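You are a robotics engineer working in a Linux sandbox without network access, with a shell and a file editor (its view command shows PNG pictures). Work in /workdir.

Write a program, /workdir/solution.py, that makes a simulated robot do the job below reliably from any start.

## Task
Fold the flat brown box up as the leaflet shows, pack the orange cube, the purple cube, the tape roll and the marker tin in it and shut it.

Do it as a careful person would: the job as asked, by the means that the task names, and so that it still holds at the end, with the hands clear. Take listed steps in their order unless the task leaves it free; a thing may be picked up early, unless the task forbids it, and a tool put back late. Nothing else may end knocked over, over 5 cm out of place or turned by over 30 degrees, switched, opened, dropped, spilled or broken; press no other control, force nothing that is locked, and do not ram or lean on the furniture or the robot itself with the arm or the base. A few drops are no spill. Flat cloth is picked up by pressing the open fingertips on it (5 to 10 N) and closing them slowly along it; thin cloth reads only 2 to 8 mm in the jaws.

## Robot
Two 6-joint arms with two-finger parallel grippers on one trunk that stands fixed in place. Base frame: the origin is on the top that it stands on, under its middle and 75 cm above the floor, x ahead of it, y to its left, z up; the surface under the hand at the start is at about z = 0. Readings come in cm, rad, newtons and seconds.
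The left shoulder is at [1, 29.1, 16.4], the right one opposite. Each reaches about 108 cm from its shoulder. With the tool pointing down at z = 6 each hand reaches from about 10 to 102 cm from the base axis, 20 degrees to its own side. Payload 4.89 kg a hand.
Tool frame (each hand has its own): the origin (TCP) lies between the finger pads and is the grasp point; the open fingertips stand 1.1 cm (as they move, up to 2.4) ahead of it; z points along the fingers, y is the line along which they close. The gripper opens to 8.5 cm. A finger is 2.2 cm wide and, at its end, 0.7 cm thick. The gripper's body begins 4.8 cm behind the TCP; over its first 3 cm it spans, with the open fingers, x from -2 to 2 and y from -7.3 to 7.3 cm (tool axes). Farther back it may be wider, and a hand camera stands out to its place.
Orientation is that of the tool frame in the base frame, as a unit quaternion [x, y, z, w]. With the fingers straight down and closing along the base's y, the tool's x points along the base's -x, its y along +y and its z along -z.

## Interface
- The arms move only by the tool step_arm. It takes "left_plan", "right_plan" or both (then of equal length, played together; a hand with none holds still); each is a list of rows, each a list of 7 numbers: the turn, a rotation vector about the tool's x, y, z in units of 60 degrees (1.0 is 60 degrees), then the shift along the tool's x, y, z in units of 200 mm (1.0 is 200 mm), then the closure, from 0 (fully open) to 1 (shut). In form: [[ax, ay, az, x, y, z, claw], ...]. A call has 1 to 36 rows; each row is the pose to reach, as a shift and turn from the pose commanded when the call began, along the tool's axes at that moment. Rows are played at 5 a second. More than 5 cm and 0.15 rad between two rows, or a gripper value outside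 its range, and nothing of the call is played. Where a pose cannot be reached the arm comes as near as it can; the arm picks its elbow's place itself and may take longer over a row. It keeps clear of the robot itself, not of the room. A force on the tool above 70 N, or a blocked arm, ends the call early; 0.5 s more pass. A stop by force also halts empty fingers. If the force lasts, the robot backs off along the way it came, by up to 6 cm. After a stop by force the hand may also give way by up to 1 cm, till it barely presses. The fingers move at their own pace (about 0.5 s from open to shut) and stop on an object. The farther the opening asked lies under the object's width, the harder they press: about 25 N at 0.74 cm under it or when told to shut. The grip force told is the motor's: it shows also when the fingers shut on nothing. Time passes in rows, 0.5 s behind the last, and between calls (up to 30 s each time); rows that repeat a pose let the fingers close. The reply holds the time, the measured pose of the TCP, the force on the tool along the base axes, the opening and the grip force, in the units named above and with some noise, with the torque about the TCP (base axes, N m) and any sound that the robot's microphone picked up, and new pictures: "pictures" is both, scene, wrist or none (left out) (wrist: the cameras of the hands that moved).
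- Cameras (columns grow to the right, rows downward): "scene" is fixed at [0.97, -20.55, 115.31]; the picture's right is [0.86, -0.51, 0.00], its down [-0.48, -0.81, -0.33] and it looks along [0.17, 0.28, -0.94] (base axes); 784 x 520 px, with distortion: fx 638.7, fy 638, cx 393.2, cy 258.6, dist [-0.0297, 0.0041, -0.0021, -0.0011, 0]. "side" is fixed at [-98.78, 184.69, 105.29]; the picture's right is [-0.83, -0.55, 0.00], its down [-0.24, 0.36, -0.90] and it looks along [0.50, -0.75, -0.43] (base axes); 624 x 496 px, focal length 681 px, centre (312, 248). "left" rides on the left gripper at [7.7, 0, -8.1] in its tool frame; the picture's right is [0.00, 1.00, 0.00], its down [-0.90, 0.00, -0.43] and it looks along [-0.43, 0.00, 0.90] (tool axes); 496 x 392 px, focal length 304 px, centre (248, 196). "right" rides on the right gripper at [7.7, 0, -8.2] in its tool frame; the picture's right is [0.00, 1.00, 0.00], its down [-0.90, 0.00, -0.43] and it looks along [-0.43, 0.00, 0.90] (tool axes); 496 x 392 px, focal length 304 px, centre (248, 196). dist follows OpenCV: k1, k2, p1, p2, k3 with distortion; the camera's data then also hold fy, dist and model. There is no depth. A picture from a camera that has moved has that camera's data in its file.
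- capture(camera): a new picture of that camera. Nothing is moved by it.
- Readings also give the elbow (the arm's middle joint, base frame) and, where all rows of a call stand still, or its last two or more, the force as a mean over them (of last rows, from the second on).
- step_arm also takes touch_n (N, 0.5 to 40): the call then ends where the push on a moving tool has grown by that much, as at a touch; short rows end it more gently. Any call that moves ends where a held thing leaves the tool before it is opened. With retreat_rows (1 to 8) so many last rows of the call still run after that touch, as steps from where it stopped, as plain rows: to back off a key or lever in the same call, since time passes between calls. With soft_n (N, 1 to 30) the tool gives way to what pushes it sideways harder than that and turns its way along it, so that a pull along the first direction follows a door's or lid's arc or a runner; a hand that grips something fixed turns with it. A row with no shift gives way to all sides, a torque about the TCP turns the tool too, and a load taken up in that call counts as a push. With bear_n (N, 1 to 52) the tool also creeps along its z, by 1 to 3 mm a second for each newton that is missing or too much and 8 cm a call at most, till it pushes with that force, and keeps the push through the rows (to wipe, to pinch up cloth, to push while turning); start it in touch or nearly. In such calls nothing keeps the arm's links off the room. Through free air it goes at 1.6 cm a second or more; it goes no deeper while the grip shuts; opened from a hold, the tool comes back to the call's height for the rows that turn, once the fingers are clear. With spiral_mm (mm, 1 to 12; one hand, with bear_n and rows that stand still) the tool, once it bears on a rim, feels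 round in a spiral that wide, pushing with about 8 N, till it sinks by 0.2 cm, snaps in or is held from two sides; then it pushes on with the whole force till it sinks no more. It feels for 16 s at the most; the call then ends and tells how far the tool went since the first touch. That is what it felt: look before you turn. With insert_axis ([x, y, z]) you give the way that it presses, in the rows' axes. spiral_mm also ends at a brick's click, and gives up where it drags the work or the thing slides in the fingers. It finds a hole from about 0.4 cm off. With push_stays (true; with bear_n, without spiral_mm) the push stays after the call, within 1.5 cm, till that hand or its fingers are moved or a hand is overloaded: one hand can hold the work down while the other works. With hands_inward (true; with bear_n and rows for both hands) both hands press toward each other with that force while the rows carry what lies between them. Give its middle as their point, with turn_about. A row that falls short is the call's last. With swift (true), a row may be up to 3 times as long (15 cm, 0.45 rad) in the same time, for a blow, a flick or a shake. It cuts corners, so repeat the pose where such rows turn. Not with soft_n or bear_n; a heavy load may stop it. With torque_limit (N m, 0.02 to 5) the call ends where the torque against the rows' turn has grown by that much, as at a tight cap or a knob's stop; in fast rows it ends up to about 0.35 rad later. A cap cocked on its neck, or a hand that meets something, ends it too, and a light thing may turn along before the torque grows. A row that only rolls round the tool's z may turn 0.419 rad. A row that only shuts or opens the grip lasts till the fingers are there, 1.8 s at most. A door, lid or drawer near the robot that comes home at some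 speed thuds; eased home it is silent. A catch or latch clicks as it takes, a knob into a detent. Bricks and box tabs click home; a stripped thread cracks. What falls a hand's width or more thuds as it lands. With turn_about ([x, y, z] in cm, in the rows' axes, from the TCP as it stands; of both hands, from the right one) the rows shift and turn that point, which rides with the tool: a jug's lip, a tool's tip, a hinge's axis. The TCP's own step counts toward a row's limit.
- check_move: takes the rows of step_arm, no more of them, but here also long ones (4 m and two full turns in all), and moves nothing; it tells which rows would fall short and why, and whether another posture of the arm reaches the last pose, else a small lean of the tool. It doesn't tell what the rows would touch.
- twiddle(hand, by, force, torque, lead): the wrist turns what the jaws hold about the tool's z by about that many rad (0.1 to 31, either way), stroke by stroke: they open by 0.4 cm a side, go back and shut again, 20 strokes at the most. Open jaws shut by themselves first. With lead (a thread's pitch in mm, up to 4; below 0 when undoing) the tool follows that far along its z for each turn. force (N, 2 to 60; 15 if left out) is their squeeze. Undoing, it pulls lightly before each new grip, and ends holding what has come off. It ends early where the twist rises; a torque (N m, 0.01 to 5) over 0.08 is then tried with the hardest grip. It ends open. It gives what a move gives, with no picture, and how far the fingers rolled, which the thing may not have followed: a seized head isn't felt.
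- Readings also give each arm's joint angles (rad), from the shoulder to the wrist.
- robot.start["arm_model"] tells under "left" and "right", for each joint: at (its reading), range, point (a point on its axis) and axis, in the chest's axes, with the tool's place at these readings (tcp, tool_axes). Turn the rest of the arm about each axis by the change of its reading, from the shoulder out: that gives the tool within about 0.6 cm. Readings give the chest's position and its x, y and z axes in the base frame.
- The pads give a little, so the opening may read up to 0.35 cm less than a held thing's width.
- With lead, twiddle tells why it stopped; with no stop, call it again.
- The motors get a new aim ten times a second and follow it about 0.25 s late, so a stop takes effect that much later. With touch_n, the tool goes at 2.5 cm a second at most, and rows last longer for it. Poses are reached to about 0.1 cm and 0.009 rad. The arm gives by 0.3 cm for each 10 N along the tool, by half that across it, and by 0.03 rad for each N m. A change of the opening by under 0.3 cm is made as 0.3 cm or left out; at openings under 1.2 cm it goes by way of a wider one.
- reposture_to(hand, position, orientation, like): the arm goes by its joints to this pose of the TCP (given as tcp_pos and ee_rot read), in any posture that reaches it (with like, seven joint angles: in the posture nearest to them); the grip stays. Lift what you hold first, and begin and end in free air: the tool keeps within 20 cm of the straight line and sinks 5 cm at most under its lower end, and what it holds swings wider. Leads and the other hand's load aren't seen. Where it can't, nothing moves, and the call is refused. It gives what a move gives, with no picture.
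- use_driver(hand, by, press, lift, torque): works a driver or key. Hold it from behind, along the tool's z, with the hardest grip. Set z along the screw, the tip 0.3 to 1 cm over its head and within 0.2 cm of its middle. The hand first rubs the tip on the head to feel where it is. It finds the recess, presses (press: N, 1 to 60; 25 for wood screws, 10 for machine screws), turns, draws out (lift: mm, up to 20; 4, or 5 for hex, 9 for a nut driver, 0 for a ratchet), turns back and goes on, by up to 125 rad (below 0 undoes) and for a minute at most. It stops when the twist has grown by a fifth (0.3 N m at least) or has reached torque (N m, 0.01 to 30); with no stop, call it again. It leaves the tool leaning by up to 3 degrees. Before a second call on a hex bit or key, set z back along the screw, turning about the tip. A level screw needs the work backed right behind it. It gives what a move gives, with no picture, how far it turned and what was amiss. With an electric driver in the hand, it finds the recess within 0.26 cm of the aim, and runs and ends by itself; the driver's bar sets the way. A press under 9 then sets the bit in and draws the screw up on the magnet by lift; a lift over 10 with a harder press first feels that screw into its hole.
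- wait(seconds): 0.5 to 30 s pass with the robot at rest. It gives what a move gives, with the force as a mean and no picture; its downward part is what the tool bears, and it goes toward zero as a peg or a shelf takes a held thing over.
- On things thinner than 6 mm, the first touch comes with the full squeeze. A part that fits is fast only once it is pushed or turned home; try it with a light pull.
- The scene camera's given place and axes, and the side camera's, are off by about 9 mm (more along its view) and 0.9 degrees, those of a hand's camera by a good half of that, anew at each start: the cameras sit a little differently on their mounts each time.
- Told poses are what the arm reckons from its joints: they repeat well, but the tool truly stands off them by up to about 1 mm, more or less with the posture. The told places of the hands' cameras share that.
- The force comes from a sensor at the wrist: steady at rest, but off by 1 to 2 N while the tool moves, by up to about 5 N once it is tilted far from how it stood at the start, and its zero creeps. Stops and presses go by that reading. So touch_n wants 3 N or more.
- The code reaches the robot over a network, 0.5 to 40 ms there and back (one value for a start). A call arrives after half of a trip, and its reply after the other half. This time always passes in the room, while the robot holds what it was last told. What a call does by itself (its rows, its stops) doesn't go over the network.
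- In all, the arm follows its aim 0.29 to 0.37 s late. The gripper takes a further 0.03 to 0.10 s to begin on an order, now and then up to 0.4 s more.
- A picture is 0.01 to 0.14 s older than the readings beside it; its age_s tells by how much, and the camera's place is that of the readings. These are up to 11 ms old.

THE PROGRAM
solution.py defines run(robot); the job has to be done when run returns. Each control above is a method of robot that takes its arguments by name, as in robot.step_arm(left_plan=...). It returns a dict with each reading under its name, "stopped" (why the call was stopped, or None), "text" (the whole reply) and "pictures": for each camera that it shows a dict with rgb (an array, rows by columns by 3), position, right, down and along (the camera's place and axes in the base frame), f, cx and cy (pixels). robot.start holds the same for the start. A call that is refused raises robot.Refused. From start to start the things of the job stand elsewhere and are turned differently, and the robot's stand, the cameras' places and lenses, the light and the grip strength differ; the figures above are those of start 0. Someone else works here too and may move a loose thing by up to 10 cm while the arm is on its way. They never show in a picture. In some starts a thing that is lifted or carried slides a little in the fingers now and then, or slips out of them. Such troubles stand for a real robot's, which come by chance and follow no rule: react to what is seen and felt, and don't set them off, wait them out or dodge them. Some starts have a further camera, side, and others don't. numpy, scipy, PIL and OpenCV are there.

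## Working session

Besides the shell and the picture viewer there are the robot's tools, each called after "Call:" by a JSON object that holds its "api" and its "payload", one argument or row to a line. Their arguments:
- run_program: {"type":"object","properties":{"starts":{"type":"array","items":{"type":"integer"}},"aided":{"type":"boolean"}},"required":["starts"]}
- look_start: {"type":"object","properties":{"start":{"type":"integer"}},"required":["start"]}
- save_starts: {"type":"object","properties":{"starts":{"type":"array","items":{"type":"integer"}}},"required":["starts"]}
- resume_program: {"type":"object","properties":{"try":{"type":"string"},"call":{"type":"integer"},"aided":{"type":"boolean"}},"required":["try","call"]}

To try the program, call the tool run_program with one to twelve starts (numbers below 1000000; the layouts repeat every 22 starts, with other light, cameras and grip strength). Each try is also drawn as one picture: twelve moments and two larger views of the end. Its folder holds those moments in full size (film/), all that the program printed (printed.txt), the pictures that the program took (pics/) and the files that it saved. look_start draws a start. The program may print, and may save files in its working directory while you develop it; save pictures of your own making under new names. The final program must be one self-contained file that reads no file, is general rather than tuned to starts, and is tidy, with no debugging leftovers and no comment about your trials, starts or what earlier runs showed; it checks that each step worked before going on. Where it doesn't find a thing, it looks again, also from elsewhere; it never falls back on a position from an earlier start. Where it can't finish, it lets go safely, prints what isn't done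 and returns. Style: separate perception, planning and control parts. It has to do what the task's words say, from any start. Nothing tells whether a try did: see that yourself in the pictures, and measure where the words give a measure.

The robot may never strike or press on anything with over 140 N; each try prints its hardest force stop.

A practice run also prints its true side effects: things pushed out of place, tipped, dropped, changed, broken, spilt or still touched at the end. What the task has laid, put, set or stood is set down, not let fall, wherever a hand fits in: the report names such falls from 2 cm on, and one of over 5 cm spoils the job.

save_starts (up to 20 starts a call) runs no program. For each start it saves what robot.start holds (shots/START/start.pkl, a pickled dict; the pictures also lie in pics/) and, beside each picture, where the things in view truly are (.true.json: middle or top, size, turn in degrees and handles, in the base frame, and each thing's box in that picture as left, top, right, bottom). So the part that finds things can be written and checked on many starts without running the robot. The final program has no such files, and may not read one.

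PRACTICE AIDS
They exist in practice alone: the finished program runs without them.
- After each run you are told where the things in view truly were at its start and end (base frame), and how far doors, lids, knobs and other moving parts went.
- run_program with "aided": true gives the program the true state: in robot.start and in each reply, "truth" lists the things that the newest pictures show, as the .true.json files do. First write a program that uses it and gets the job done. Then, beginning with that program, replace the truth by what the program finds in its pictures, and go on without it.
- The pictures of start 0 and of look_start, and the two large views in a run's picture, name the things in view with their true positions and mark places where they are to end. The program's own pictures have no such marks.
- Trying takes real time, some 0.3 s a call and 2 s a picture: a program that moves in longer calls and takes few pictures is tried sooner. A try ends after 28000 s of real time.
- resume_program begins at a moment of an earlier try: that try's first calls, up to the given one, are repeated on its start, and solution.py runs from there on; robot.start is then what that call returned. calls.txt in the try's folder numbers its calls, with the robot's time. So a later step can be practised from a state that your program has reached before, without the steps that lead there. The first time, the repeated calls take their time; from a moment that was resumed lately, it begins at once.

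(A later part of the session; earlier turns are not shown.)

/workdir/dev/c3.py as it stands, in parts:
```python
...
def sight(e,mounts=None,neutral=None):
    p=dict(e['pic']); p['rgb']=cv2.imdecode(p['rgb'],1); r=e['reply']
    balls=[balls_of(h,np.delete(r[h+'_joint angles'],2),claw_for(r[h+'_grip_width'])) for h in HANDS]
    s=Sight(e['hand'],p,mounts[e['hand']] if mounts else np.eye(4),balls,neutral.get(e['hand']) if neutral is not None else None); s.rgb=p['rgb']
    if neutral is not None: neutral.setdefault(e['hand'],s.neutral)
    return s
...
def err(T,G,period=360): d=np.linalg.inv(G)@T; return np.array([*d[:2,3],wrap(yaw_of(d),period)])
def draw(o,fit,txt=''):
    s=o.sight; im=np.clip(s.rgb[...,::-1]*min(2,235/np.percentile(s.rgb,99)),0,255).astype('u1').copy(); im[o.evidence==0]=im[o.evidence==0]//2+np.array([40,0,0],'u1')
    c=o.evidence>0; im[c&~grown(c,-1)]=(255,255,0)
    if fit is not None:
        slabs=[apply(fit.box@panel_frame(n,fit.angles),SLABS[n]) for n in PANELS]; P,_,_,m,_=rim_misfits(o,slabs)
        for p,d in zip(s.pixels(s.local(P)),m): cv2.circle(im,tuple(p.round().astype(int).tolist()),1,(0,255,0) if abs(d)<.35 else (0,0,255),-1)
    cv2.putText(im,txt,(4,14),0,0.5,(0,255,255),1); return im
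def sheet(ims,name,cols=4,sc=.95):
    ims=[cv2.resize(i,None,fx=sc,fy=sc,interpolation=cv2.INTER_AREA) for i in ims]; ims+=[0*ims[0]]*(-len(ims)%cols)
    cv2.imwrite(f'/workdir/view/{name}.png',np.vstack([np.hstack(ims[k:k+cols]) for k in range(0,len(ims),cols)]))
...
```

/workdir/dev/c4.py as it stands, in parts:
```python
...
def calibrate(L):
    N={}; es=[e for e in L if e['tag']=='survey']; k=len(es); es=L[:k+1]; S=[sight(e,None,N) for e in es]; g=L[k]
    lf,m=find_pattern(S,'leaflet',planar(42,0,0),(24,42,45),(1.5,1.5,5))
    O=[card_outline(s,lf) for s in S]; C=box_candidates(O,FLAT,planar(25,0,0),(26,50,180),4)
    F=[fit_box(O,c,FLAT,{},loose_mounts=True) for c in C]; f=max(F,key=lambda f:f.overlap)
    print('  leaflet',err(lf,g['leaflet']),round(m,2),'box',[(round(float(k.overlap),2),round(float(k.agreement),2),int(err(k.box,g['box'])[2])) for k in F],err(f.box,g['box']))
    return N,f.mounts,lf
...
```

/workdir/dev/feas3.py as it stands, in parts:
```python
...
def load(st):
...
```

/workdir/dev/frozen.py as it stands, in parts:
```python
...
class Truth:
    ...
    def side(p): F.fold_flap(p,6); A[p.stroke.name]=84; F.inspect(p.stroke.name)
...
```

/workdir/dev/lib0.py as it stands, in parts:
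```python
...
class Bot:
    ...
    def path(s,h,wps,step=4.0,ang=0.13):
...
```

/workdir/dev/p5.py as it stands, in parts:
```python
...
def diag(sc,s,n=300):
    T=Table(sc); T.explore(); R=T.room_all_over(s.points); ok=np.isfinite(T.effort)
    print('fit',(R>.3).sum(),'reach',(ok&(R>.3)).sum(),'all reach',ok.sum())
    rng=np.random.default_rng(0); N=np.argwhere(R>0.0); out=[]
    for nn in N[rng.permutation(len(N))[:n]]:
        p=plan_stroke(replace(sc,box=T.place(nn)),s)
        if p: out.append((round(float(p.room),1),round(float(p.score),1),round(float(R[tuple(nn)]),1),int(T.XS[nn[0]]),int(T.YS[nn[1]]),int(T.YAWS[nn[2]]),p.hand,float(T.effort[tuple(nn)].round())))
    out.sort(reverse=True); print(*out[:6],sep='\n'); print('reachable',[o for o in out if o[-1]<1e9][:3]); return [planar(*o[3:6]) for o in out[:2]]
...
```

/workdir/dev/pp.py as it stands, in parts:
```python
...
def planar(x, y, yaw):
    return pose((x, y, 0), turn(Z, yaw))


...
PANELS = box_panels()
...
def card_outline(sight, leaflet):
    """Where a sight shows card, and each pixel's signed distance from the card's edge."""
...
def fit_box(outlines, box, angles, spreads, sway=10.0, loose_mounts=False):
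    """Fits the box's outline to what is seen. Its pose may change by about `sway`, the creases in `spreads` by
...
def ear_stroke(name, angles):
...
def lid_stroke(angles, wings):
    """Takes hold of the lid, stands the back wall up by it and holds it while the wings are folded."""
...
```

View /workdir/view/a.png

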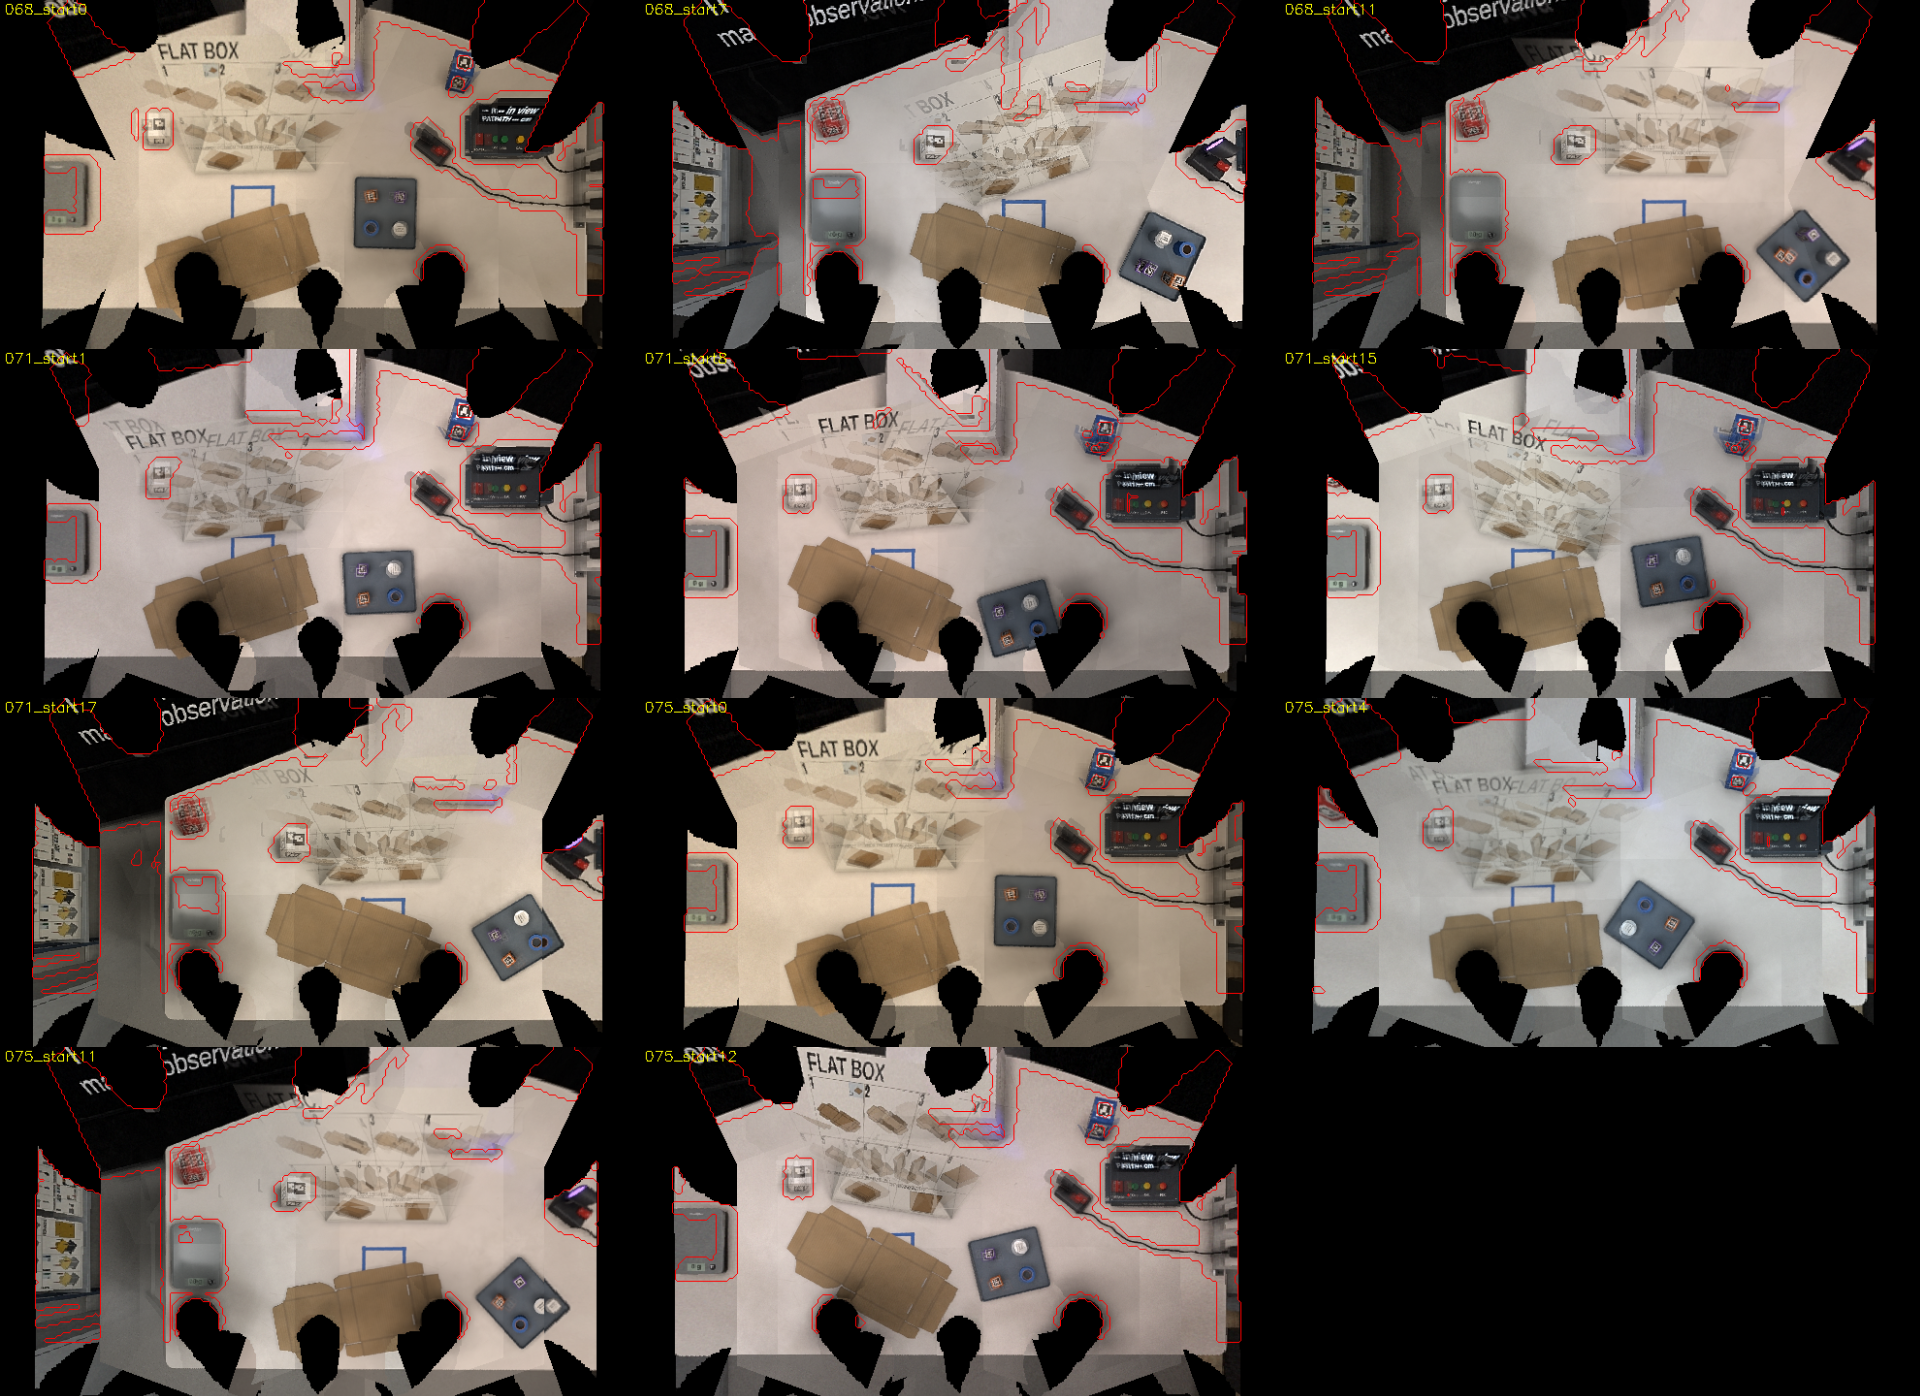

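```bash
cd /workdir; cat > dev/c6.py <<'EOF'
from c4 import *
rng=np.random.default_rng(0)
for r in sys.argv[1:] or RUNS:
    L=load(r)
    if L[0]['tag']!='survey': continue
    print(r); N,M,lf=calibrate(L); E=[]; ims=[]; t=time.time(); i=0
    while i<len(L):
        e=L[i]; es=[e]; i+=1
        if e['tag']!='confirm': continue
        if i<len(L) and L[i]['tag']=='confirm' and L[i]['reply']['time_s']==e['reply']['time_s']: es.append(L[i]); i+=1
        O=[card_outline(sight(k,M,N),lf) for k in es]; e=es[-1]; A=dict(e['angles'])
        sp={n:3 for n in PANELS if abs(A[n])>3 and n!='rim'}; A0={n:A[n]+(rng.normal(0,2) if n in sp else 0) for n in A}
        f=fit_box(O,e['box']@planar(*rng.normal(0,[.15,.15,.4])),A0,sp,sway=.3); d=err(f.box,e['box']); E.append(d)
        if np.abs(d[:2]).max()>.25 or abs(d[2])>1 or f.agreement<.8:
            print('   ',i,len(es),d,round(f.agreement,2),f.length,round(f.overlap,2)); ims+=[draw(o,f,f'{r} {i}') for o in O]
    E=np.array(E); print('   n',len(E),'mean',E.mean(0),'sd',E.std(0),round((time.time()-t)/len(E),2),flush=True)
    if ims: sheet(ims,'e'+r)
EOF
cd dev; OMP_NUM_THREADS=1 python3 c6.py 2>&1 | grep -v leaflet; cd ..; grep -n -i "click" runs/075_start*/calls.txt | head -20; grep -h "look" runs/075_start0/printed.txt | head -30
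```

```text
068_start0
    28 2 [ 0.1  -0.31  0.04] 1.0 50.5 0.99
   n 10 mean [ 0.03 -0.05  0.11] sd [0.06 0.12 0.43] 0.11
068_start7
    10 1 [ 0.39 -0.2  -0.64] 1.0 13.5 0.99
    34 1 [-0.26  0.29 -0.23] 1.0 32.5 0.99
    79 1 [-0.35  0.08 -0.04] 1.0 35.0 0.99
   n 18 mean [ 0.01 -0.01  0.06] sd [0.18 0.11 0.44] 0.11
068_start11
    11 2 [ 0.05 -0.42  0.4 ] 0.99 54.5 0.99
   n 11 mean [ 0.05 -0.02  0.21] sd [0.09 0.18 0.27] 0.11
071_start1
   n 13 mean [ 0.03 -0.03 -0.01] sd [0.1  0.1  0.27] 0.11
071_start8
    37 2 [-0.25 -0.1  -0.06] 1.0 73.5 0.97
    72 1 [-0.27 -0.14  0.2 ] 1.0 37.5 1.0
   n 13 mean [-0.11 -0.1  -0.15] sd [0.12 0.1  0.24] 0.11
071_start15
   n 9 mean [ 0.01 -0.05 -0.02] sd [0.1  0.11 0.37] 0.11
071_start17
    32 2 [ 0.09  0.31 -0.57] 0.98 60.0 0.98
    44 2 [-0.16  0.29 -0.01] 1.0 71.0 0.99
    48 1 [-0.02  0.37  0.3 ] 1.0 33.5 0.99
   n 15 mean [-0.04  0.16  0.05] sd [0.09 0.11 0.29] 0.11
075_start0
    20 2 [ 0.25 -0.1   0.01] 0.76 71.0 0.98
   n 21 mean [ 0.01 -0.    0.12] sd [0.1  0.1  0.24] 0.11
075_start4
    59 1 [-0.11  0.29  0.07] 1.0 27.5 0.99
    79 2 [0.06 0.26 0.15] 1.0 62.5 0.99
    95 2 [0.01 0.27 0.02] 1.0 127.0 0.99
    104 2 [-0.06  0.26 -0.18] 1.0 127.0 0.99
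    111 2 [ 0.02  0.27 -0.27] 1.0 125.0 0.99
   n 22 mean [-0.05  0.07 -0.06] sd [0.08 0.15 0.19] 0.11
075_start11
    77 1 [0.02 0.34 0.16] 1.0 39.5 0.99
    127 1 [ 0.   -0.31 -0.12] 1.0 48.0 0.91
   n 20 mean [ 0.03 -0.03  0.11] sd [0.09 0.16 0.24] 0.11
075_start12
    78 2 [-0.03  0.26 -0.33] 0.99 65.5 0.99
   n 20 mean [-0.    0.04  0.06] sd [0.08 0.1  0.33] 0.11
   look BOX=(12.3, 21.9, 0.2, 17.0, 0) LBE=-11.0 LFE=-6.8 Lside=83.8
   look BOX=(17.0, 17.0, 0.2, 15.0, 0)
   look BOX=(17.0, 16.9, 0.2, 15.0, 0) RBE=-8.6 RFE=-8.6 Rside=84.3
   look BOX=(17.0, 16.9, 0.2, 15.0, 0) RFE=81.9 Rside=80.9
   look BOX=(19.9, 13.0, 0.2, -5.0, 0) Rside=84.6
   look BOX=(19.9, 12.9, 0.2, -5.0, 0) RBE=84.6
   look BOX=(24.0, 13.1, 0.2, 5.0, 0) Rside=84.8
   look BOX=(24.0, 13.1, 0.2, 5.0, 0) LFE=83.1 Lside=81.1
   look BOX=(15.2, 10.9, 0.2, 45.0, 0)
   look LBE=83.4
   look BOX=(15.1, 10.9, 0.2, 45.0, 0) front=47.1 inner=23.7 rim=1.6
   look BOX=(14.3, 11.5, 0.2, 46.0, 0) Lside=88.8 Rside=88.8 inner=99.9 rim=79.1
   look BOX=(14.2, 11.7, 0.2, 45.0, 0)
   look BOX=(27.8, 18.0, 0.2, 90.0, 0)
   look BOX=(27.8, 17.8, 0.2, 90.0, 0) flap=58.4
   look BOX=(12.1, 14.0, 0.2, 75.0, 0)
   look flap=58.6 lid=38.8
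   look BOX=(26.0, 4.0, 0.2, 50.0, 0) lid=34.8
   look BOX=(26.6, 3.7, 0.2, 50.0, 0)
   look BOX=(27.1, 3.4, 0.2, 51.0, 0)
```

```bash
cd /workdir; python3 - <<'EOF'
import pickle
L=pickle.load(open('runs/075_start0/log.pkl','rb'))
print(L[40]['reply'].keys())
ks=set()
for e in L: ks|=set(e['reply'])
print(ks)
EOF
grep -rl -i "click" runs/*/printed.txt | tail -5; grep -rh -i "click" runs/*/printed.txt | tail -5; head -5 runs/075_start0/calls.txt; sed -n '/plan inner/,/plan flap/p' runs/075_start0/printed.txt | cut -c1-220; cat feas/*.txt
```

```text
dict_keys(['stopped', 'time_s', 'left_tcp_pos', 'left_ee_rot', 'left_contact_force', 'left_mean force', 'left_still pressing with', 'left_wrist_torque', 'left_grip_width', 'left_gripper_force', 'left_joint angles', 'left_elbow', 'right_tcp_pos', 'right_ee_rot', 'right_contact_force', 'right_mean force', 'right_wrist_torque', 'right_grip_width', 'right_gripper_force', 'right_joint angles', 'right_elbow', 'chest position', 'chest axes'])
{'chest position', 'right_tcp_pos', 'left_joint angles', 'stopped', 'right_joint angles', 'right_wrist_torque', 'left_mean force', 'left_wrist_torque', 'left_elbow', 'right_grip_width', 'chest axes', 'right_ee_rot', 'right_contact_force', 'left_contact_force', 'right_elbow', 'right_still pressing with', 'left_gripper_force', 'left_tcp_pos', 'right_gripper_force', 'left_ee_rot', 'right_mean force', 'time_s', "left joints allow a turn about the tool's z of", 'left_still pressing with', 'left_grip_width', "right joints allow a turn about the tool's z of"}
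1 1.4 s step_arm
2 2.9 s step_arm
3 8.7 s step_arm
4 10.4 s step_arm
5 10.4 s capture
plan inner right 3.0 2.7 off 0 z [ 0.  0. -1.] t 415
   press [ 0.1 10.8 51.1] [-1.4  5.  50.1] [0.   0.02 0.01]
   pin [-0.1  6.7  0.4] [ 0.2 -0.  -1. ] [-1.4  5.  50.1]
   edge [ -0.04 -21.05   0.03] [-0.1 -3.6 -0.1]
   edge [ -0.02 -20.98   0.02] [-2.  -8.6  0.1]
   edge [ -0.02 -20.93   0.03] [ -1.1 -12.5   0.2]
   edge [ -0.03 -20.89  -0.01] [ -1.8 -13.9   2.2]
   edge [ -0.03 -20.86   0.01] [ -0.6 -16.1   0.6]
   peak [  0.  -14.2   4. ] F [-1.2 -2.3  1.9] w 0.0 BOX=(15.2, 10.8, 0.1, 45.0, 0) inner=107.1 rim=11.8
   press [-2.5  0.  24.4] [ 0.1 -1.4 23.9] [-0.01  0.    0.01]
   pinched [  0.  -15.6   2.3] F [-2.2 -2.5  0.1] w 0.27 front=3.9 inner=80.0 rim=6.0
   look BOX=(15.1, 10.9, 0.2, 45.0, 0) front=47.1 inner=23.7 rim=1.6
plan roll right 2.8 1.8 off -5 z [ 0.  0. -1.] t 481
   press [-8.1  7.6 39.3] [-5.3  1.4 40.6] [0.   0.01 0.  ]
   pin [5.  3.  0.3] [ 0.  0. -1.] [-5.3  1.4 40.6]
   arc [-5.  -6.8  5.8] F [ 0.8 -0.6  3.9] w 0.0 BOX=(15.2, 10.9, 0.1, 45.0, 0) LFE=91.7 RFE=91.9 Rside=81.2 front=90.7 inner=81.1 rim=11.0
   down [-4.9 -8.1  2.5] F [-2.5  9.4 13. ] w 5.56 inner=109.8 rim=21.0
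   pinch [-4.9 -9.   2.3] F [-0.4  5.   8. ] w 2.43 Lside=85.9 Rside=85.9 inner=116.5 rim=36.5
   pinched [-5.  -9.6  2. ] F [ 0.4  1.1 -0.7] w 0.92 BOX=(15.1, 11.0, 0.2, 45.0, 0) inner=121.0 rim=58.3
   press [ 1.1 -6.8 45.7] [ 2.6 -4.  46. ] [ 0.   -0.01 -0.01]
   pin [  6.1 -10.2   5.1] [-0.2  0.  -1. ] [ 2.6 -4.  46. ]
   ratchet [  6.1 -10.2   5.1] F [-0.4 -5.2 44. ] w 0.0 inner=112.3 rim=67.7
   ratchet [  6.1 -10.3   5. ] F [-0.1 -8.3 45.3] w 0.0 BOX=(15.0, 10.9, 0.2, 46.0, 0) inner=106.2
   ratchet [  6.1 -10.3   5. ] F [ 0.4 -7.1 45.4] w 0.0 inner=109.9
   look BOX=(14.3, 11.5, 0.2, 46.0, 0) Lside=88.8 Rside=88.8 inner=99.9 rim=79.1
plan roll right 2.9 1.9 off -5 z [ 0.  0. -1.] t 555
   press [-9.8  4.4 37.5] [-6.   1.7 39. ] [-0.01  0.01  0.  ]
   pin [5.  3.  0.4] [-0.1  0.1 -1. ] [-6.   1.7 39. ]
   arc [-5.  -6.8  5.6] F [0.2 0.3 0.1] w 0.0 BOX=(14.4, 11.5, 0.1, 46.0, 0)
   down [-5.  -8.5  2. ] F [0.1 0.3 0. ] w 5.0 
   pinch [-5.  -9.2  2. ] F [-0.2  0.1 -0.4] w 1.89 
   pinched [-5.  -9.6  2. ] F [-0.5  0.2 -0.1] w 0.97 BOX=(14.2, 11.5, 0.2, 46.0, 0) inner=102.8
   press [-8.7  3.3 45.4] [-4.7  1.4 44.4] [-0.02  0.02  0.  ]
   pin [ 6.  -9.6  5.5] [-0.2  0.  -1. ] [-4.7  1.4 44.4]
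   ratchet [ 6.1 -9.6  5.4] F [-2.   5.4 44.3] w 0.0 BOX=(14.3, 11.5, 0.3, 46.0, 1) inner=89.9 rim=90.7
   ratchet [ 6.1 -9.6  5.4] F [-2.   4.8 43.9] w 0.0 BOX=(14.4, 11.6, 0.3, 46.0, 1)
   ratchet [ 6.1 -9.6  5.4] F [-2.   4.1 46.5] w 0.0 BOX=(14.4, 11.6, 0.2, 45.0, 0)
   look BOX=(14.2, 11.7, 0.2, 45.0, 0)
  move to [28. 18.] 90.0 for flap 3.0
   look BOX=(27.8, 18.0, 0.2, 90.0, 0)
plan flap left 2.8 2.8 off 0 z [ 0.  0. -1.] t 653
0 8 88s Lside:l3.0 >(15,17,15) Rside:l2.7 RFE:r2.8 >(19,12,-5) RBE:l3.0 >(25,13,5) LFE:r3.0 >(12,12,45) LBE:l3.0 inner:r3.0 roll:r2.9 >(28,18,90) flap:l3.0 >(12,16,80) swing:l3.0 >(26,6,55) lid:l2.8 >(24,7,55) tape r:r2.5 marker:l2.6 orange:r2.3 purple:l2.2 shut:l1.6
1 7 49s >(13,18,0) Rside:r3.0 >(17,17,20) Lside:l2.7 RFE:r3.0 >(19,15,5) RBE:l3.0 >(18,19,25) LFE:r3.0 >(11,15,55) LBE:l3.0 inner:r3.0 roll:r2.9 >(21,11,70) flap:l3.0 >(12,16,80) swing:l3.0 FAILED there is no place with room for the lid
2 7 132s Rside:r3.0 >(20,15,15) Lside:l2.7 RFE:r3.0 LFE:r2.0 >(27,16,15) RBE:l3.0 >(12,14,55) LBE:l2.9 inner:r3.0 roll:l3.0 flap:l2.0 >(12,16,80) swing:l3.0 >(29,21,100) lid:l1.1 >(26,20,95) tape r:r2.3 marker:r2.4 orange:r2.5 >(24,9,60) purple:l2.5 shut:l1.6
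3 3 147s Rside:l2.7 >(20,20,95) Lside:r2.7 LFE:r3.0 >(20,17,90) RFE:l3.0 >(11,13,50) LBE:l3.0 FAILED there is no place with room for the right back ear
4 5 63s Rside:r2.2 >(14,19,20) Lside:l1.7 RFE:r2.3 >(17,22,30) LFE:r2.3 >(11,14,-15) RBE:l2.8 >(11,17,65) LBE:l3.0 inner:r3.0 >(15,16,80) roll:l3.0 flap:l3.0 swing:l3.0 FAILED there is no place with room for the lid
5 5 76s Rside:r3.0 >(19,16,15) Lside:l2.7 RFE:r3.0 LFE:r1.5 >(27,17,10) RBE:l3.0 >(12,13,50) LBE:l3.0 inner:r3.0 roll:l3.0 flap:l2.9 >(12,18,85) swing:l3.0 >(26,6,55) lid:l2.8 tape r:l2.3 marker:l2.3 orange:r2.5 purple:l2.5 shut:l1.6
6 7 87s Rside:r2.5 >(22,19,95) Lside:r2.7 RFE:l3.0 LFE:r3.0 LBE:r1.8 >(31,23,10) RBE:l2.9 inner:r3.0 >(28,19,30) roll:r3.0 >(26,17,-10) flap:l3.0 >(12,16,80) swing:l3.0 >(33,12,75) lid:l2.3 >(31,10,70) tape r:r2.3 marker:r2.3 orange:l2.4 purple:l2.5 shut:l1.6
7 7 50s >(11,-15,-5) Rside:l3.0 >(20,17,80) Lside:r2.7 RFE:l3.0 LFE:r2.3 >(17,6,100) RBE:l2.6 >(12,13,50) LBE:l3.0 >(12,14,35) inner:r3.0 >(16,10,50) roll:r3.0 flap:l3.0 >(12,-18,95) swing:r3.0 FAILED there is no place with room for the lid
8 7 34s Rside:r3.0 >(17,18,25) Lside:l2.7 RFE:r3.0 LFE:r2.0 >(24,11,15) RBE:l3.0 >(26,0,15) LBE:l3.0 inner:r3.0 roll:r3.0 >(23,5,70) flap:l3.0 >(12,16,80) swing:l3.0 >(23,4,45) lid:l1.4 tape r:l1.5 marker:l2.3 orange:r2.5 purple:l2.5 >(20,10,70) shut:l1.8
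```

```bash
cd /workdir; cat dev/p5.py; echo; echo ----; cat dev/p1.py; grep -h -A3 -E "^   pin \[ *-?(6|5\.[89])[^]]* (5\.[0-9]|4\.9|5\. ) *\]" runs/06[89]*/printed.txt runs/07*/printed.txt | cut -c1-170 | head -90
```

```text
import sys; sys.path.insert(0,'/workdir/dev')
from p1 import *
def diag(sc,s,n=300):
    T=Table(sc); T.explore(); R=T.room_all_over(s.points); ok=np.isfinite(T.effort)
    print('fit',(R>.3).sum(),'reach',(ok&(R>.3)).sum(),'all reach',ok.sum())
    rng=np.random.default_rng(0); N=np.argwhere(R>0.0); out=[]
    for nn in N[rng.permutation(len(N))[:n]]:
        p=plan_stroke(replace(sc,box=T.place(nn)),s)
        if p: out.append((round(float(p.room),1),round(float(p.score),1),round(float(R[tuple(nn)]),1),int(T.XS[nn[0]]),int(T.YS[nn[1]]),int(T.YAWS[nn[2]]),p.hand,float(T.effort[tuple(nn)].round())))
    out.sort(reverse=True); print(*out[:6],sep='\n'); print('reachable',[o for o in out if o[-1]<1e9][:3]); return [planar(*o[3:6]) for o in out[:2]]
if __name__=='__main__':
    sc=load(15); A=sc.angles; A.update({n:84 for n in PANELS if 'side' in n or 'ear' in n}); A['right back ear']=0; sc.box=planar(7,15,50)
    draw(sc,'a',diag(sc,ear_stroke('right back ear',A)))
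    sc=load(4); A=sc.angles; A.update({n:84 for n in PANELS if 'side' in n or 'ear' in n}); A.update(front=90,rim=90,inner=90); sc.box=planar(11,15,55)
    draw(sc,'b',diag(sc,flap_stroke('flap',A)))
    cv2.imwrite('view/a.png',np.hstack([cv2.imread('view/a.png'),cv2.imread('view/b.png')]))

----
import sys; sys.path.insert(0,'/workdir/dev')
from feas3 import *
def draw(sc,name,places=(),pts=None,extra=None):
    S=6; im=np.full((190*S,120*S,3),255,np.uint8)
    P=lambda p:(int((p[0]+25)*S),int((100-p[1])*S))
    xs,ys=np.meshgrid(np.arange(120*S)/S-25,100-np.arange(190*S)/S); g=np.stack([xs,ys,0*xs+.5],-1)[::2,::2]
    f=cv2.resize(((sc.furniture_distance(g)<0.05)).astype(np.uint8),None,fx=2,fy=2,interpolation=0)>0; im[f]=(120,120,120)
    f=cv2.resize(((rod_distance(g,footprints(10.2))<0)).astype(np.uint8),None,fx=2,fy=2,interpolation=0)>0; im[f]=(200,120,120)
    for k,T in enumerate([sc.box,*places]):
        for n,p in PANELS.items():
            q=apply(T@panel_frame(n,sc.angles),np.column_stack([p.outline,0*p.outline[:,0]]))
            cv2.polylines(im,[np.array([P(a) for a in q])],True,[(0,90,200),(0,160,0),(200,0,200),(0,0,0)][k%4],1,cv2.LINE_AA)
    if pts is not None:
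        for a in pts: cv2.circle(im,P(a),1,(0,0,255) if a[2]>.6 else (0,200,255),-1)
    if extra: extra(im,P,S)
    cv2.imwrite(f'/workdir/view/{name}.png',im[20*S:160*S])
if __name__=='__main__':
    sc=load(10); A=sc.angles
    for n in PANELS:
        if 'side' in n or 'ear' in n: A[n]=84
    A.update(front=90,inner=90,rim=90,flap=62,lid=42); sc.box=planar(13,13,70)
    s=lid_stroke(A,['right wing','left wing']); T=Table(sc)
    print(T.room_at(sc.box[None],s.points)); p=plan_stroke(sc,s); print(p and (p.room,p.score))
    draw(sc,'a',[planar(25,2,40)],apply(sc.box,s.points))
    R=T.room_all_over(s.points); print((R>0.3).sum(),(R>1).sum())
    rng=np.random.default_rng(0); N=np.argwhere(R>0.5); t0=time.time(); out=[]
    for n in N[rng.permutation(len(N))[:400]]:
        p=plan_stroke(replace(sc,box=T.place(n)),s)
        if p: out.append((round(p.room,1),round(p.score,1),round(float(R[tuple(n)]),1),T.XS[n[0]],T.YS[n[1]],T.YAWS[n[2]],p.hand))
    print(time.time()-t0,len(out)); print(*[tuple(map(lambda v:v if type(v)==str else float(v),o)) for o in sorted(out,reverse=True)[:14]],sep='\n')
   pin [-6.  -9.5  5.6] [ 0.  0. -1.] [-7.9 -9.2 45.4]
   ratchet [-5.9 -9.5  5.3] F [-9.1  1.5 44.1] w 0.0 BOX=(12.2, 14.0, 0.2, 55.0, 0) Rside=88.8 inner=100.6 rim=79.8
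   ratchet [-5.9 -9.5  5.3] F [-8.4  1.1 44.7] w 0.0 inner=90.7 rim=89.9
   ratchet [-5.8 -9.5  5.3] F [-7.1  0.9 44.2] w 0.0 BOX=(12.2, 14.1, 0.2, 55.0, 0)
--
   pin [ 6.  -9.6  5.6] [-0.2  0.  -1. ] [-5.6  3.1 44.2]
   ratchet [ 6.1 -9.7  5.6] F [-1.8  6.5 47.2] w 0.0 BOX=(14.2, 10.0, 0.4, 50.0, 2) Rside=88.4 inner=107.6 rim=69.9
   ratchet [ 6.1 -9.7  5.6] F [-1.2  6.6 47.2] w 0.0 BOX=(14.3, 10.0, 0.3, 49.0, 1)
   ratchet [ 6.1 -9.8  5.5] F [-1.4  5.1 45.8] w 0.0 BOX=(14.3, 10.1, 0.4, 49.0, 1)
--
   pin [ 6.  -9.7  5.5] [-0.2  0.  -1. ] [-8.4  1.  47.3]
   ratchet [ 6.  -9.8  5.5] F [-5.6  4.8 45.1] w 0.0 BOX=(17.2, 10.0, 0.3, 40.0, 1) inner=96.9 rim=83.6
   ratchet [ 6.  -9.8  5.5] F [-4.1  4.5 44.2] w 0.0 
   ratchet [ 6.1 -9.8  5.4] F [-4.7  4.8 44.4] w 0.0 BOX=(17.3, 10.0, 0.3, 39.0, 1) inner=93.1 rim=87.5
--
   pin [  6.1 -10.2   5.1] [-0.2  0.  -1. ] [ 2.6 -4.  46. ]
   ratchet [  6.1 -10.2   5.1] F [-0.4 -5.2 44. ] w 0.0 inner=112.3 rim=67.7
   ratchet [  6.1 -10.3   5. ] F [-0.1 -8.3 45.3] w 0.0 BOX=(15.0, 10.9, 0.2, 46.0, 0) inner=106.2
   ratchet [  6.1 -10.3   5. ] F [ 0.4 -7.1 45.4] w 0.0 inner=109.9
--
   pin [ 6.  -9.6  5.5] [-0.2  0.  -1. ] [-4.7  1.4 44.4]
   ratchet [ 6.1 -9.6  5.4] F [-2.   5.4 44.3] w 0.0 BOX=(14.3, 11.5, 0.3, 46.0, 1) inner=89.9 rim=90.7
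   ratchet [ 6.1 -9.6  5.4] F [-2.   4.8 43.9] w 0.0 BOX=(14.4, 11.6, 0.3, 46.0, 1)
   ratchet [ 6.1 -9.6  5.4] F [-2.   4.1 46.5] w 0.0 BOX=(14.4, 11.6, 0.2, 45.0, 0)
--
   pin [ 6.  -9.7  5.6] [ 0.  0. -1.] [-3.5  4.2 46.1]
   ratchet [ 6.  -9.6  5.4] F [-1.7  6.1 46.3] w 0.0 BOX=(18.1, 9.1, 0.3, 54.0, 1) Lside=88.4 inner=107.7 rim=72.5
   ratchet [ 6.  -9.6  5.2] F [-1.5  5.5 44.6] w 0.0 BOX=(18.1, 9.1, 0.2, 54.0, 1) inner=88.7 rim=91.8
   ratchet [ 6.  -9.6  5.2] F [-1.3  3.9 45.1] w 0.0 BOX=(18.2, 9.1, 0.3, 54.0, 1)
--
   pin [-6.  -9.6  5.6] [ 0.  0. -1.] [-3.  -5.5 46. ]
   ratchet [-5.9 -9.5  5.4] F [-6.5  0.1 44.8] w 0.0 BOX=(11.9, 16.0, 0.2, 60.0, 0) inner=105.8 rim=74.5
   ratchet [-5.9 -9.5  5.3] F [-4.8  2.4 44.2] w 0.0 BOX=(11.9, 16.0, 0.2, 60.0, 1) Lside=89.3 Rside=89.3 inner=89.7 rim=90.9
   ratchet [-5.9 -9.5  5.3] F [-4.6  2.6 44.1] w 0.0 
--
   pin [-6.  -9.5  5.5] [ 0.  0. -1.] [-3.6 -3.8 45.9]
   ratchet [-6.  -9.5  5.2] F [-3.4  3.8 45.6] w 0.0 inner=89.9 rim=90.6
   ratchet [-6.  -9.5  5.2] F [-2.8  3.4 45.1] w 0.0 BOX=(16.0, 16.1, 0.2, 75.0, 0)
   ratchet [-5.9 -9.5  5.2] F [-1.7  3.3 44.8] w 0.0 
```

```bash
cd /workdir; cat > dev/p6.py <<'EOF'
import sys; sys.path.insert(0,'/workdir/dev')
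from p5 import *
def state(st,box,stage):
    sc=load(st); A=sc.angles; A.update({n:84 for n in PANELS if 'side' in n or 'ear' in n}); sc.box=planar(*box)
    if stage=='lid': A.update(front=90,rim=90,inner=90,flap=62,lid=42); return sc,lid_stroke(A,['right wing','left wing'])
    A[stage]=0; return sc,ear_stroke(stage,A)
ims=[]
for st,box,stage in ((1,(12,16,80),'lid'),(4,(15,16,80),'lid'),(7,(12,-18,95),'lid'),(3,(11,13,50),'right back ear')):
    sc,s=state(st,box,stage); print('==',st); draw(sc,'b',diag(sc,s,500)); ims.append(cv2.imread('view/b.png')[:,:560])
cv2.imwrite('view/a.png',np.hstack(ims))
EOF
OMP_NUM_THREADS=1 python3 dev/p6.py
```

```text
== 1
fit 12 reach 12 all reach 821
(-0.9, -2.1, 0.4, 6, 16, 70, 'left', 7.0)
(-1.1, -2.3, 0.2, 7, 16, 70, 'left', 6.0)
(-1.5, -2.7, 0.1, 8, 16, 75, 'left', 5.0)
(-1.5, -2.7, 0.1, 7, 17, 75, 'left', 6.0)
(-1.5, -3.0, 0.2, 21, 4, 5, 'right', inf)
(-1.7, -2.9, 0.1, 7, 17, 80, 'left', 5.0)
reachable [(-0.9, -2.1, 0.4, 6, 16, 70, 'left', 7.0), (-1.1, -2.3, 0.2, 7, 16, 70, 'left', 6.0), (-1.5, -2.7, 0.1, 8, 16, 75, 'left', 5.0)]
== 4
fit 12 reach 12 all reach 764
(-0.9, -2.1, 0.4, 6, 16, 70, 'left', 10.0)
(-1.1, -2.3, 0.2, 7, 16, 70, 'left', 9.0)
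(-1.5, -2.7, 0.1, 8, 16, 75, 'left', 8.0)
(-1.5, -2.7, 0.1, 7, 17, 75, 'left', 9.0)
(-1.7, -2.9, 0.1, 7, 17, 80, 'left', 8.0)
(-1.8, -3.0, 0.4, 6, 16, 75, 'left', 10.0)
reachable [(-0.9, -2.1, 0.4, 6, 16, 70, 'left', 10.0), (-1.1, -2.3, 0.2, 7, 16, 70, 'left', 9.0), (-1.5, -2.7, 0.1, 8, 16, 75, 'left', 8.0)]
== 7
fit 62 reach 9 all reach 459
(2.1, 0.5, 0.1, 17, -5, -15, 'left', inf)
(2.0, 0.4, 0.1, 32, 13, 80, 'left', inf)
(1.8, 0.6, 0.0, 20, 4, -30, 'left', inf)
(1.7, 0.8, 0.5, 17, -4, -15, 'left', inf)
(1.7, 0.8, 0.1, 17, -4, -20, 'left', inf)
(1.7, 0.8, 0.0, 17, -3, -20, 'left', inf)
reachable [(-1.7, -2.9, 0.1, 7, -17, 100, 'right', 6.0)]
== 3
fit 1611 reach 729 all reach 1306
(3.0, 3.0, 1.3, 16, -12, 0, 'left', inf)
(3.0, 3.0, 1.1, 16, -12, 5, 'left', inf)
(3.0, 3.0, 1.0, 15, -13, 5, 'left', inf)
(3.0, 3.0, 0.8, 17, -11, 5, 'left', inf)
(3.0, 3.0, 0.7, 17, -12, 5, 'left', inf)
(3.0, 3.0, 0.5, 17, -8, 5, 'left', inf)
reachable [(-1.2, -2.4, 0.8, 14, 12, 100, 'left', 20.0), (-1.4, -2.6, 0.1, 7, 17, 100, 'left', 24.0)]
```

View /workdir/view/a.png

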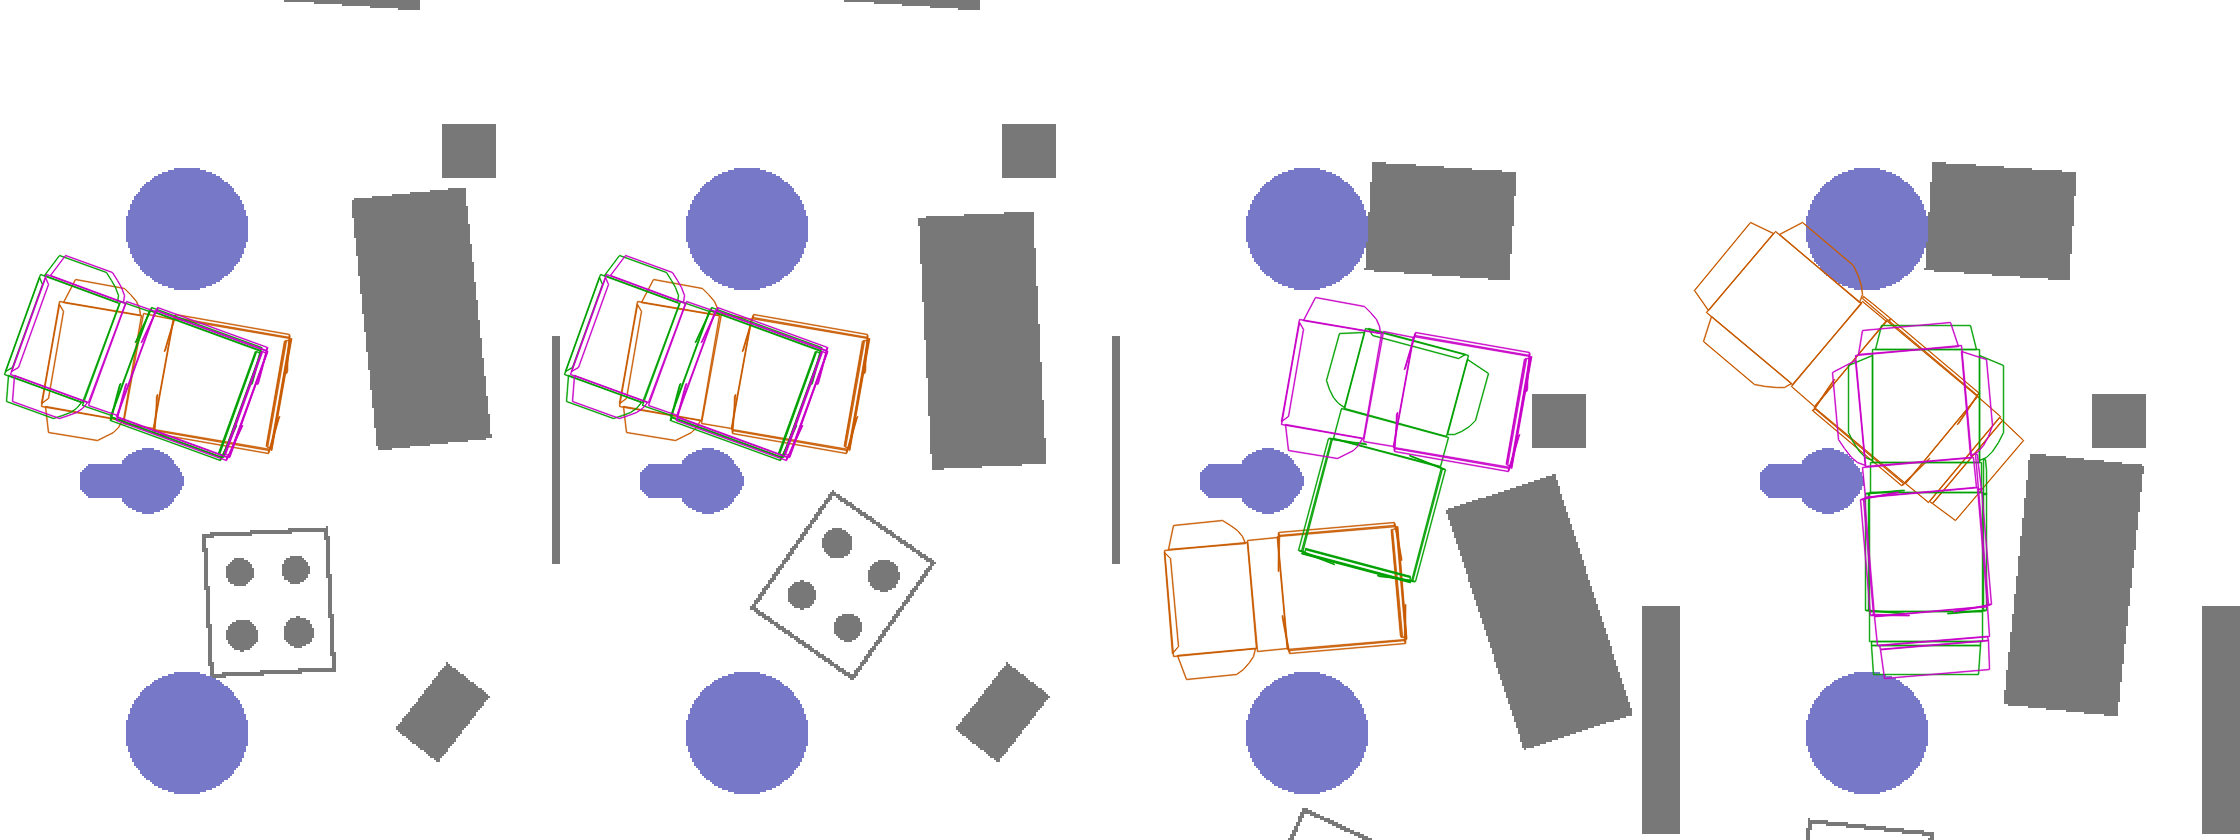

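```bash
cd /workdir; ls shots/*/pics | grep side | head -3; python3 - <<'EOF'
import cv2,numpy as np,glob,pickle
fs=sorted(glob.glob('shots/*/pics/*side.png'))[:3]; print(fs)
ims=[cv2.resize(cv2.imread(f)[120:400,130:500],None,fx=1.7,fy=1.7,interpolation=cv2.INTER_CUBIC) for f in fs]
top=np.hstack(ims)
L=pickle.load(open('runs/075_start4/log.pkl','rb'))
print(len(L),[ (i,e['tag'],e['hand']) for i,e in enumerate(L) if e['tag'].startswith('look')])
idx=[i for i,e in enumerate(L) if e['tag'].startswith('look')][-8:]
ims=[cv2.imdecode(L[i]['pic']['rgb'],1)[...,::-1] for i in idx]
bot=np.vstack([np.hstack(ims[:4]),np.hstack(ims[4:])]); bot=np.clip(255*(bot/255.)**.6,0,255).astype('u1')
top=cv2.copyMakeBorder(top,0,0,0,bot.shape[1]-top.shape[1],0)
cv2.imwrite('view/a.png',np.vstack([top,bot]))
EOF
```

```text
000_side.json
000_side.png
000_side.true.json
['shots/0/pics/000_side.png', 'shots/1/pics/000_side.png', 'shots/10/pics/000_side.png']
115 [(10, 'look ', 'left'), (15, 'look right side', 'right'), (17, 'look ', 'left'), (22, 'look left side', 'right'), (27, 'look right front ear', 'left'), (29, 'look ', 'left'), (34, 'look left front ear', 'left'), (36, 'look ', 'left'), (41, 'look left back ear', 'left'), (43, 'look ', 'right'), (48, 'look right back ear', 'right'), (50, 'look ', 'left'), (57, 'look inner', 'left'), (59, 'look ', 'left'), (76, 'look inner', 'left'), (81, 'look flap', 'right'), (83, 'look ', 'left'), (90, 'look flap', 'left'), (92, 'look ', 'left'), (99, 'look ', 'left'), (101, 'look ', 'left'), (108, 'look ', 'left')]
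```

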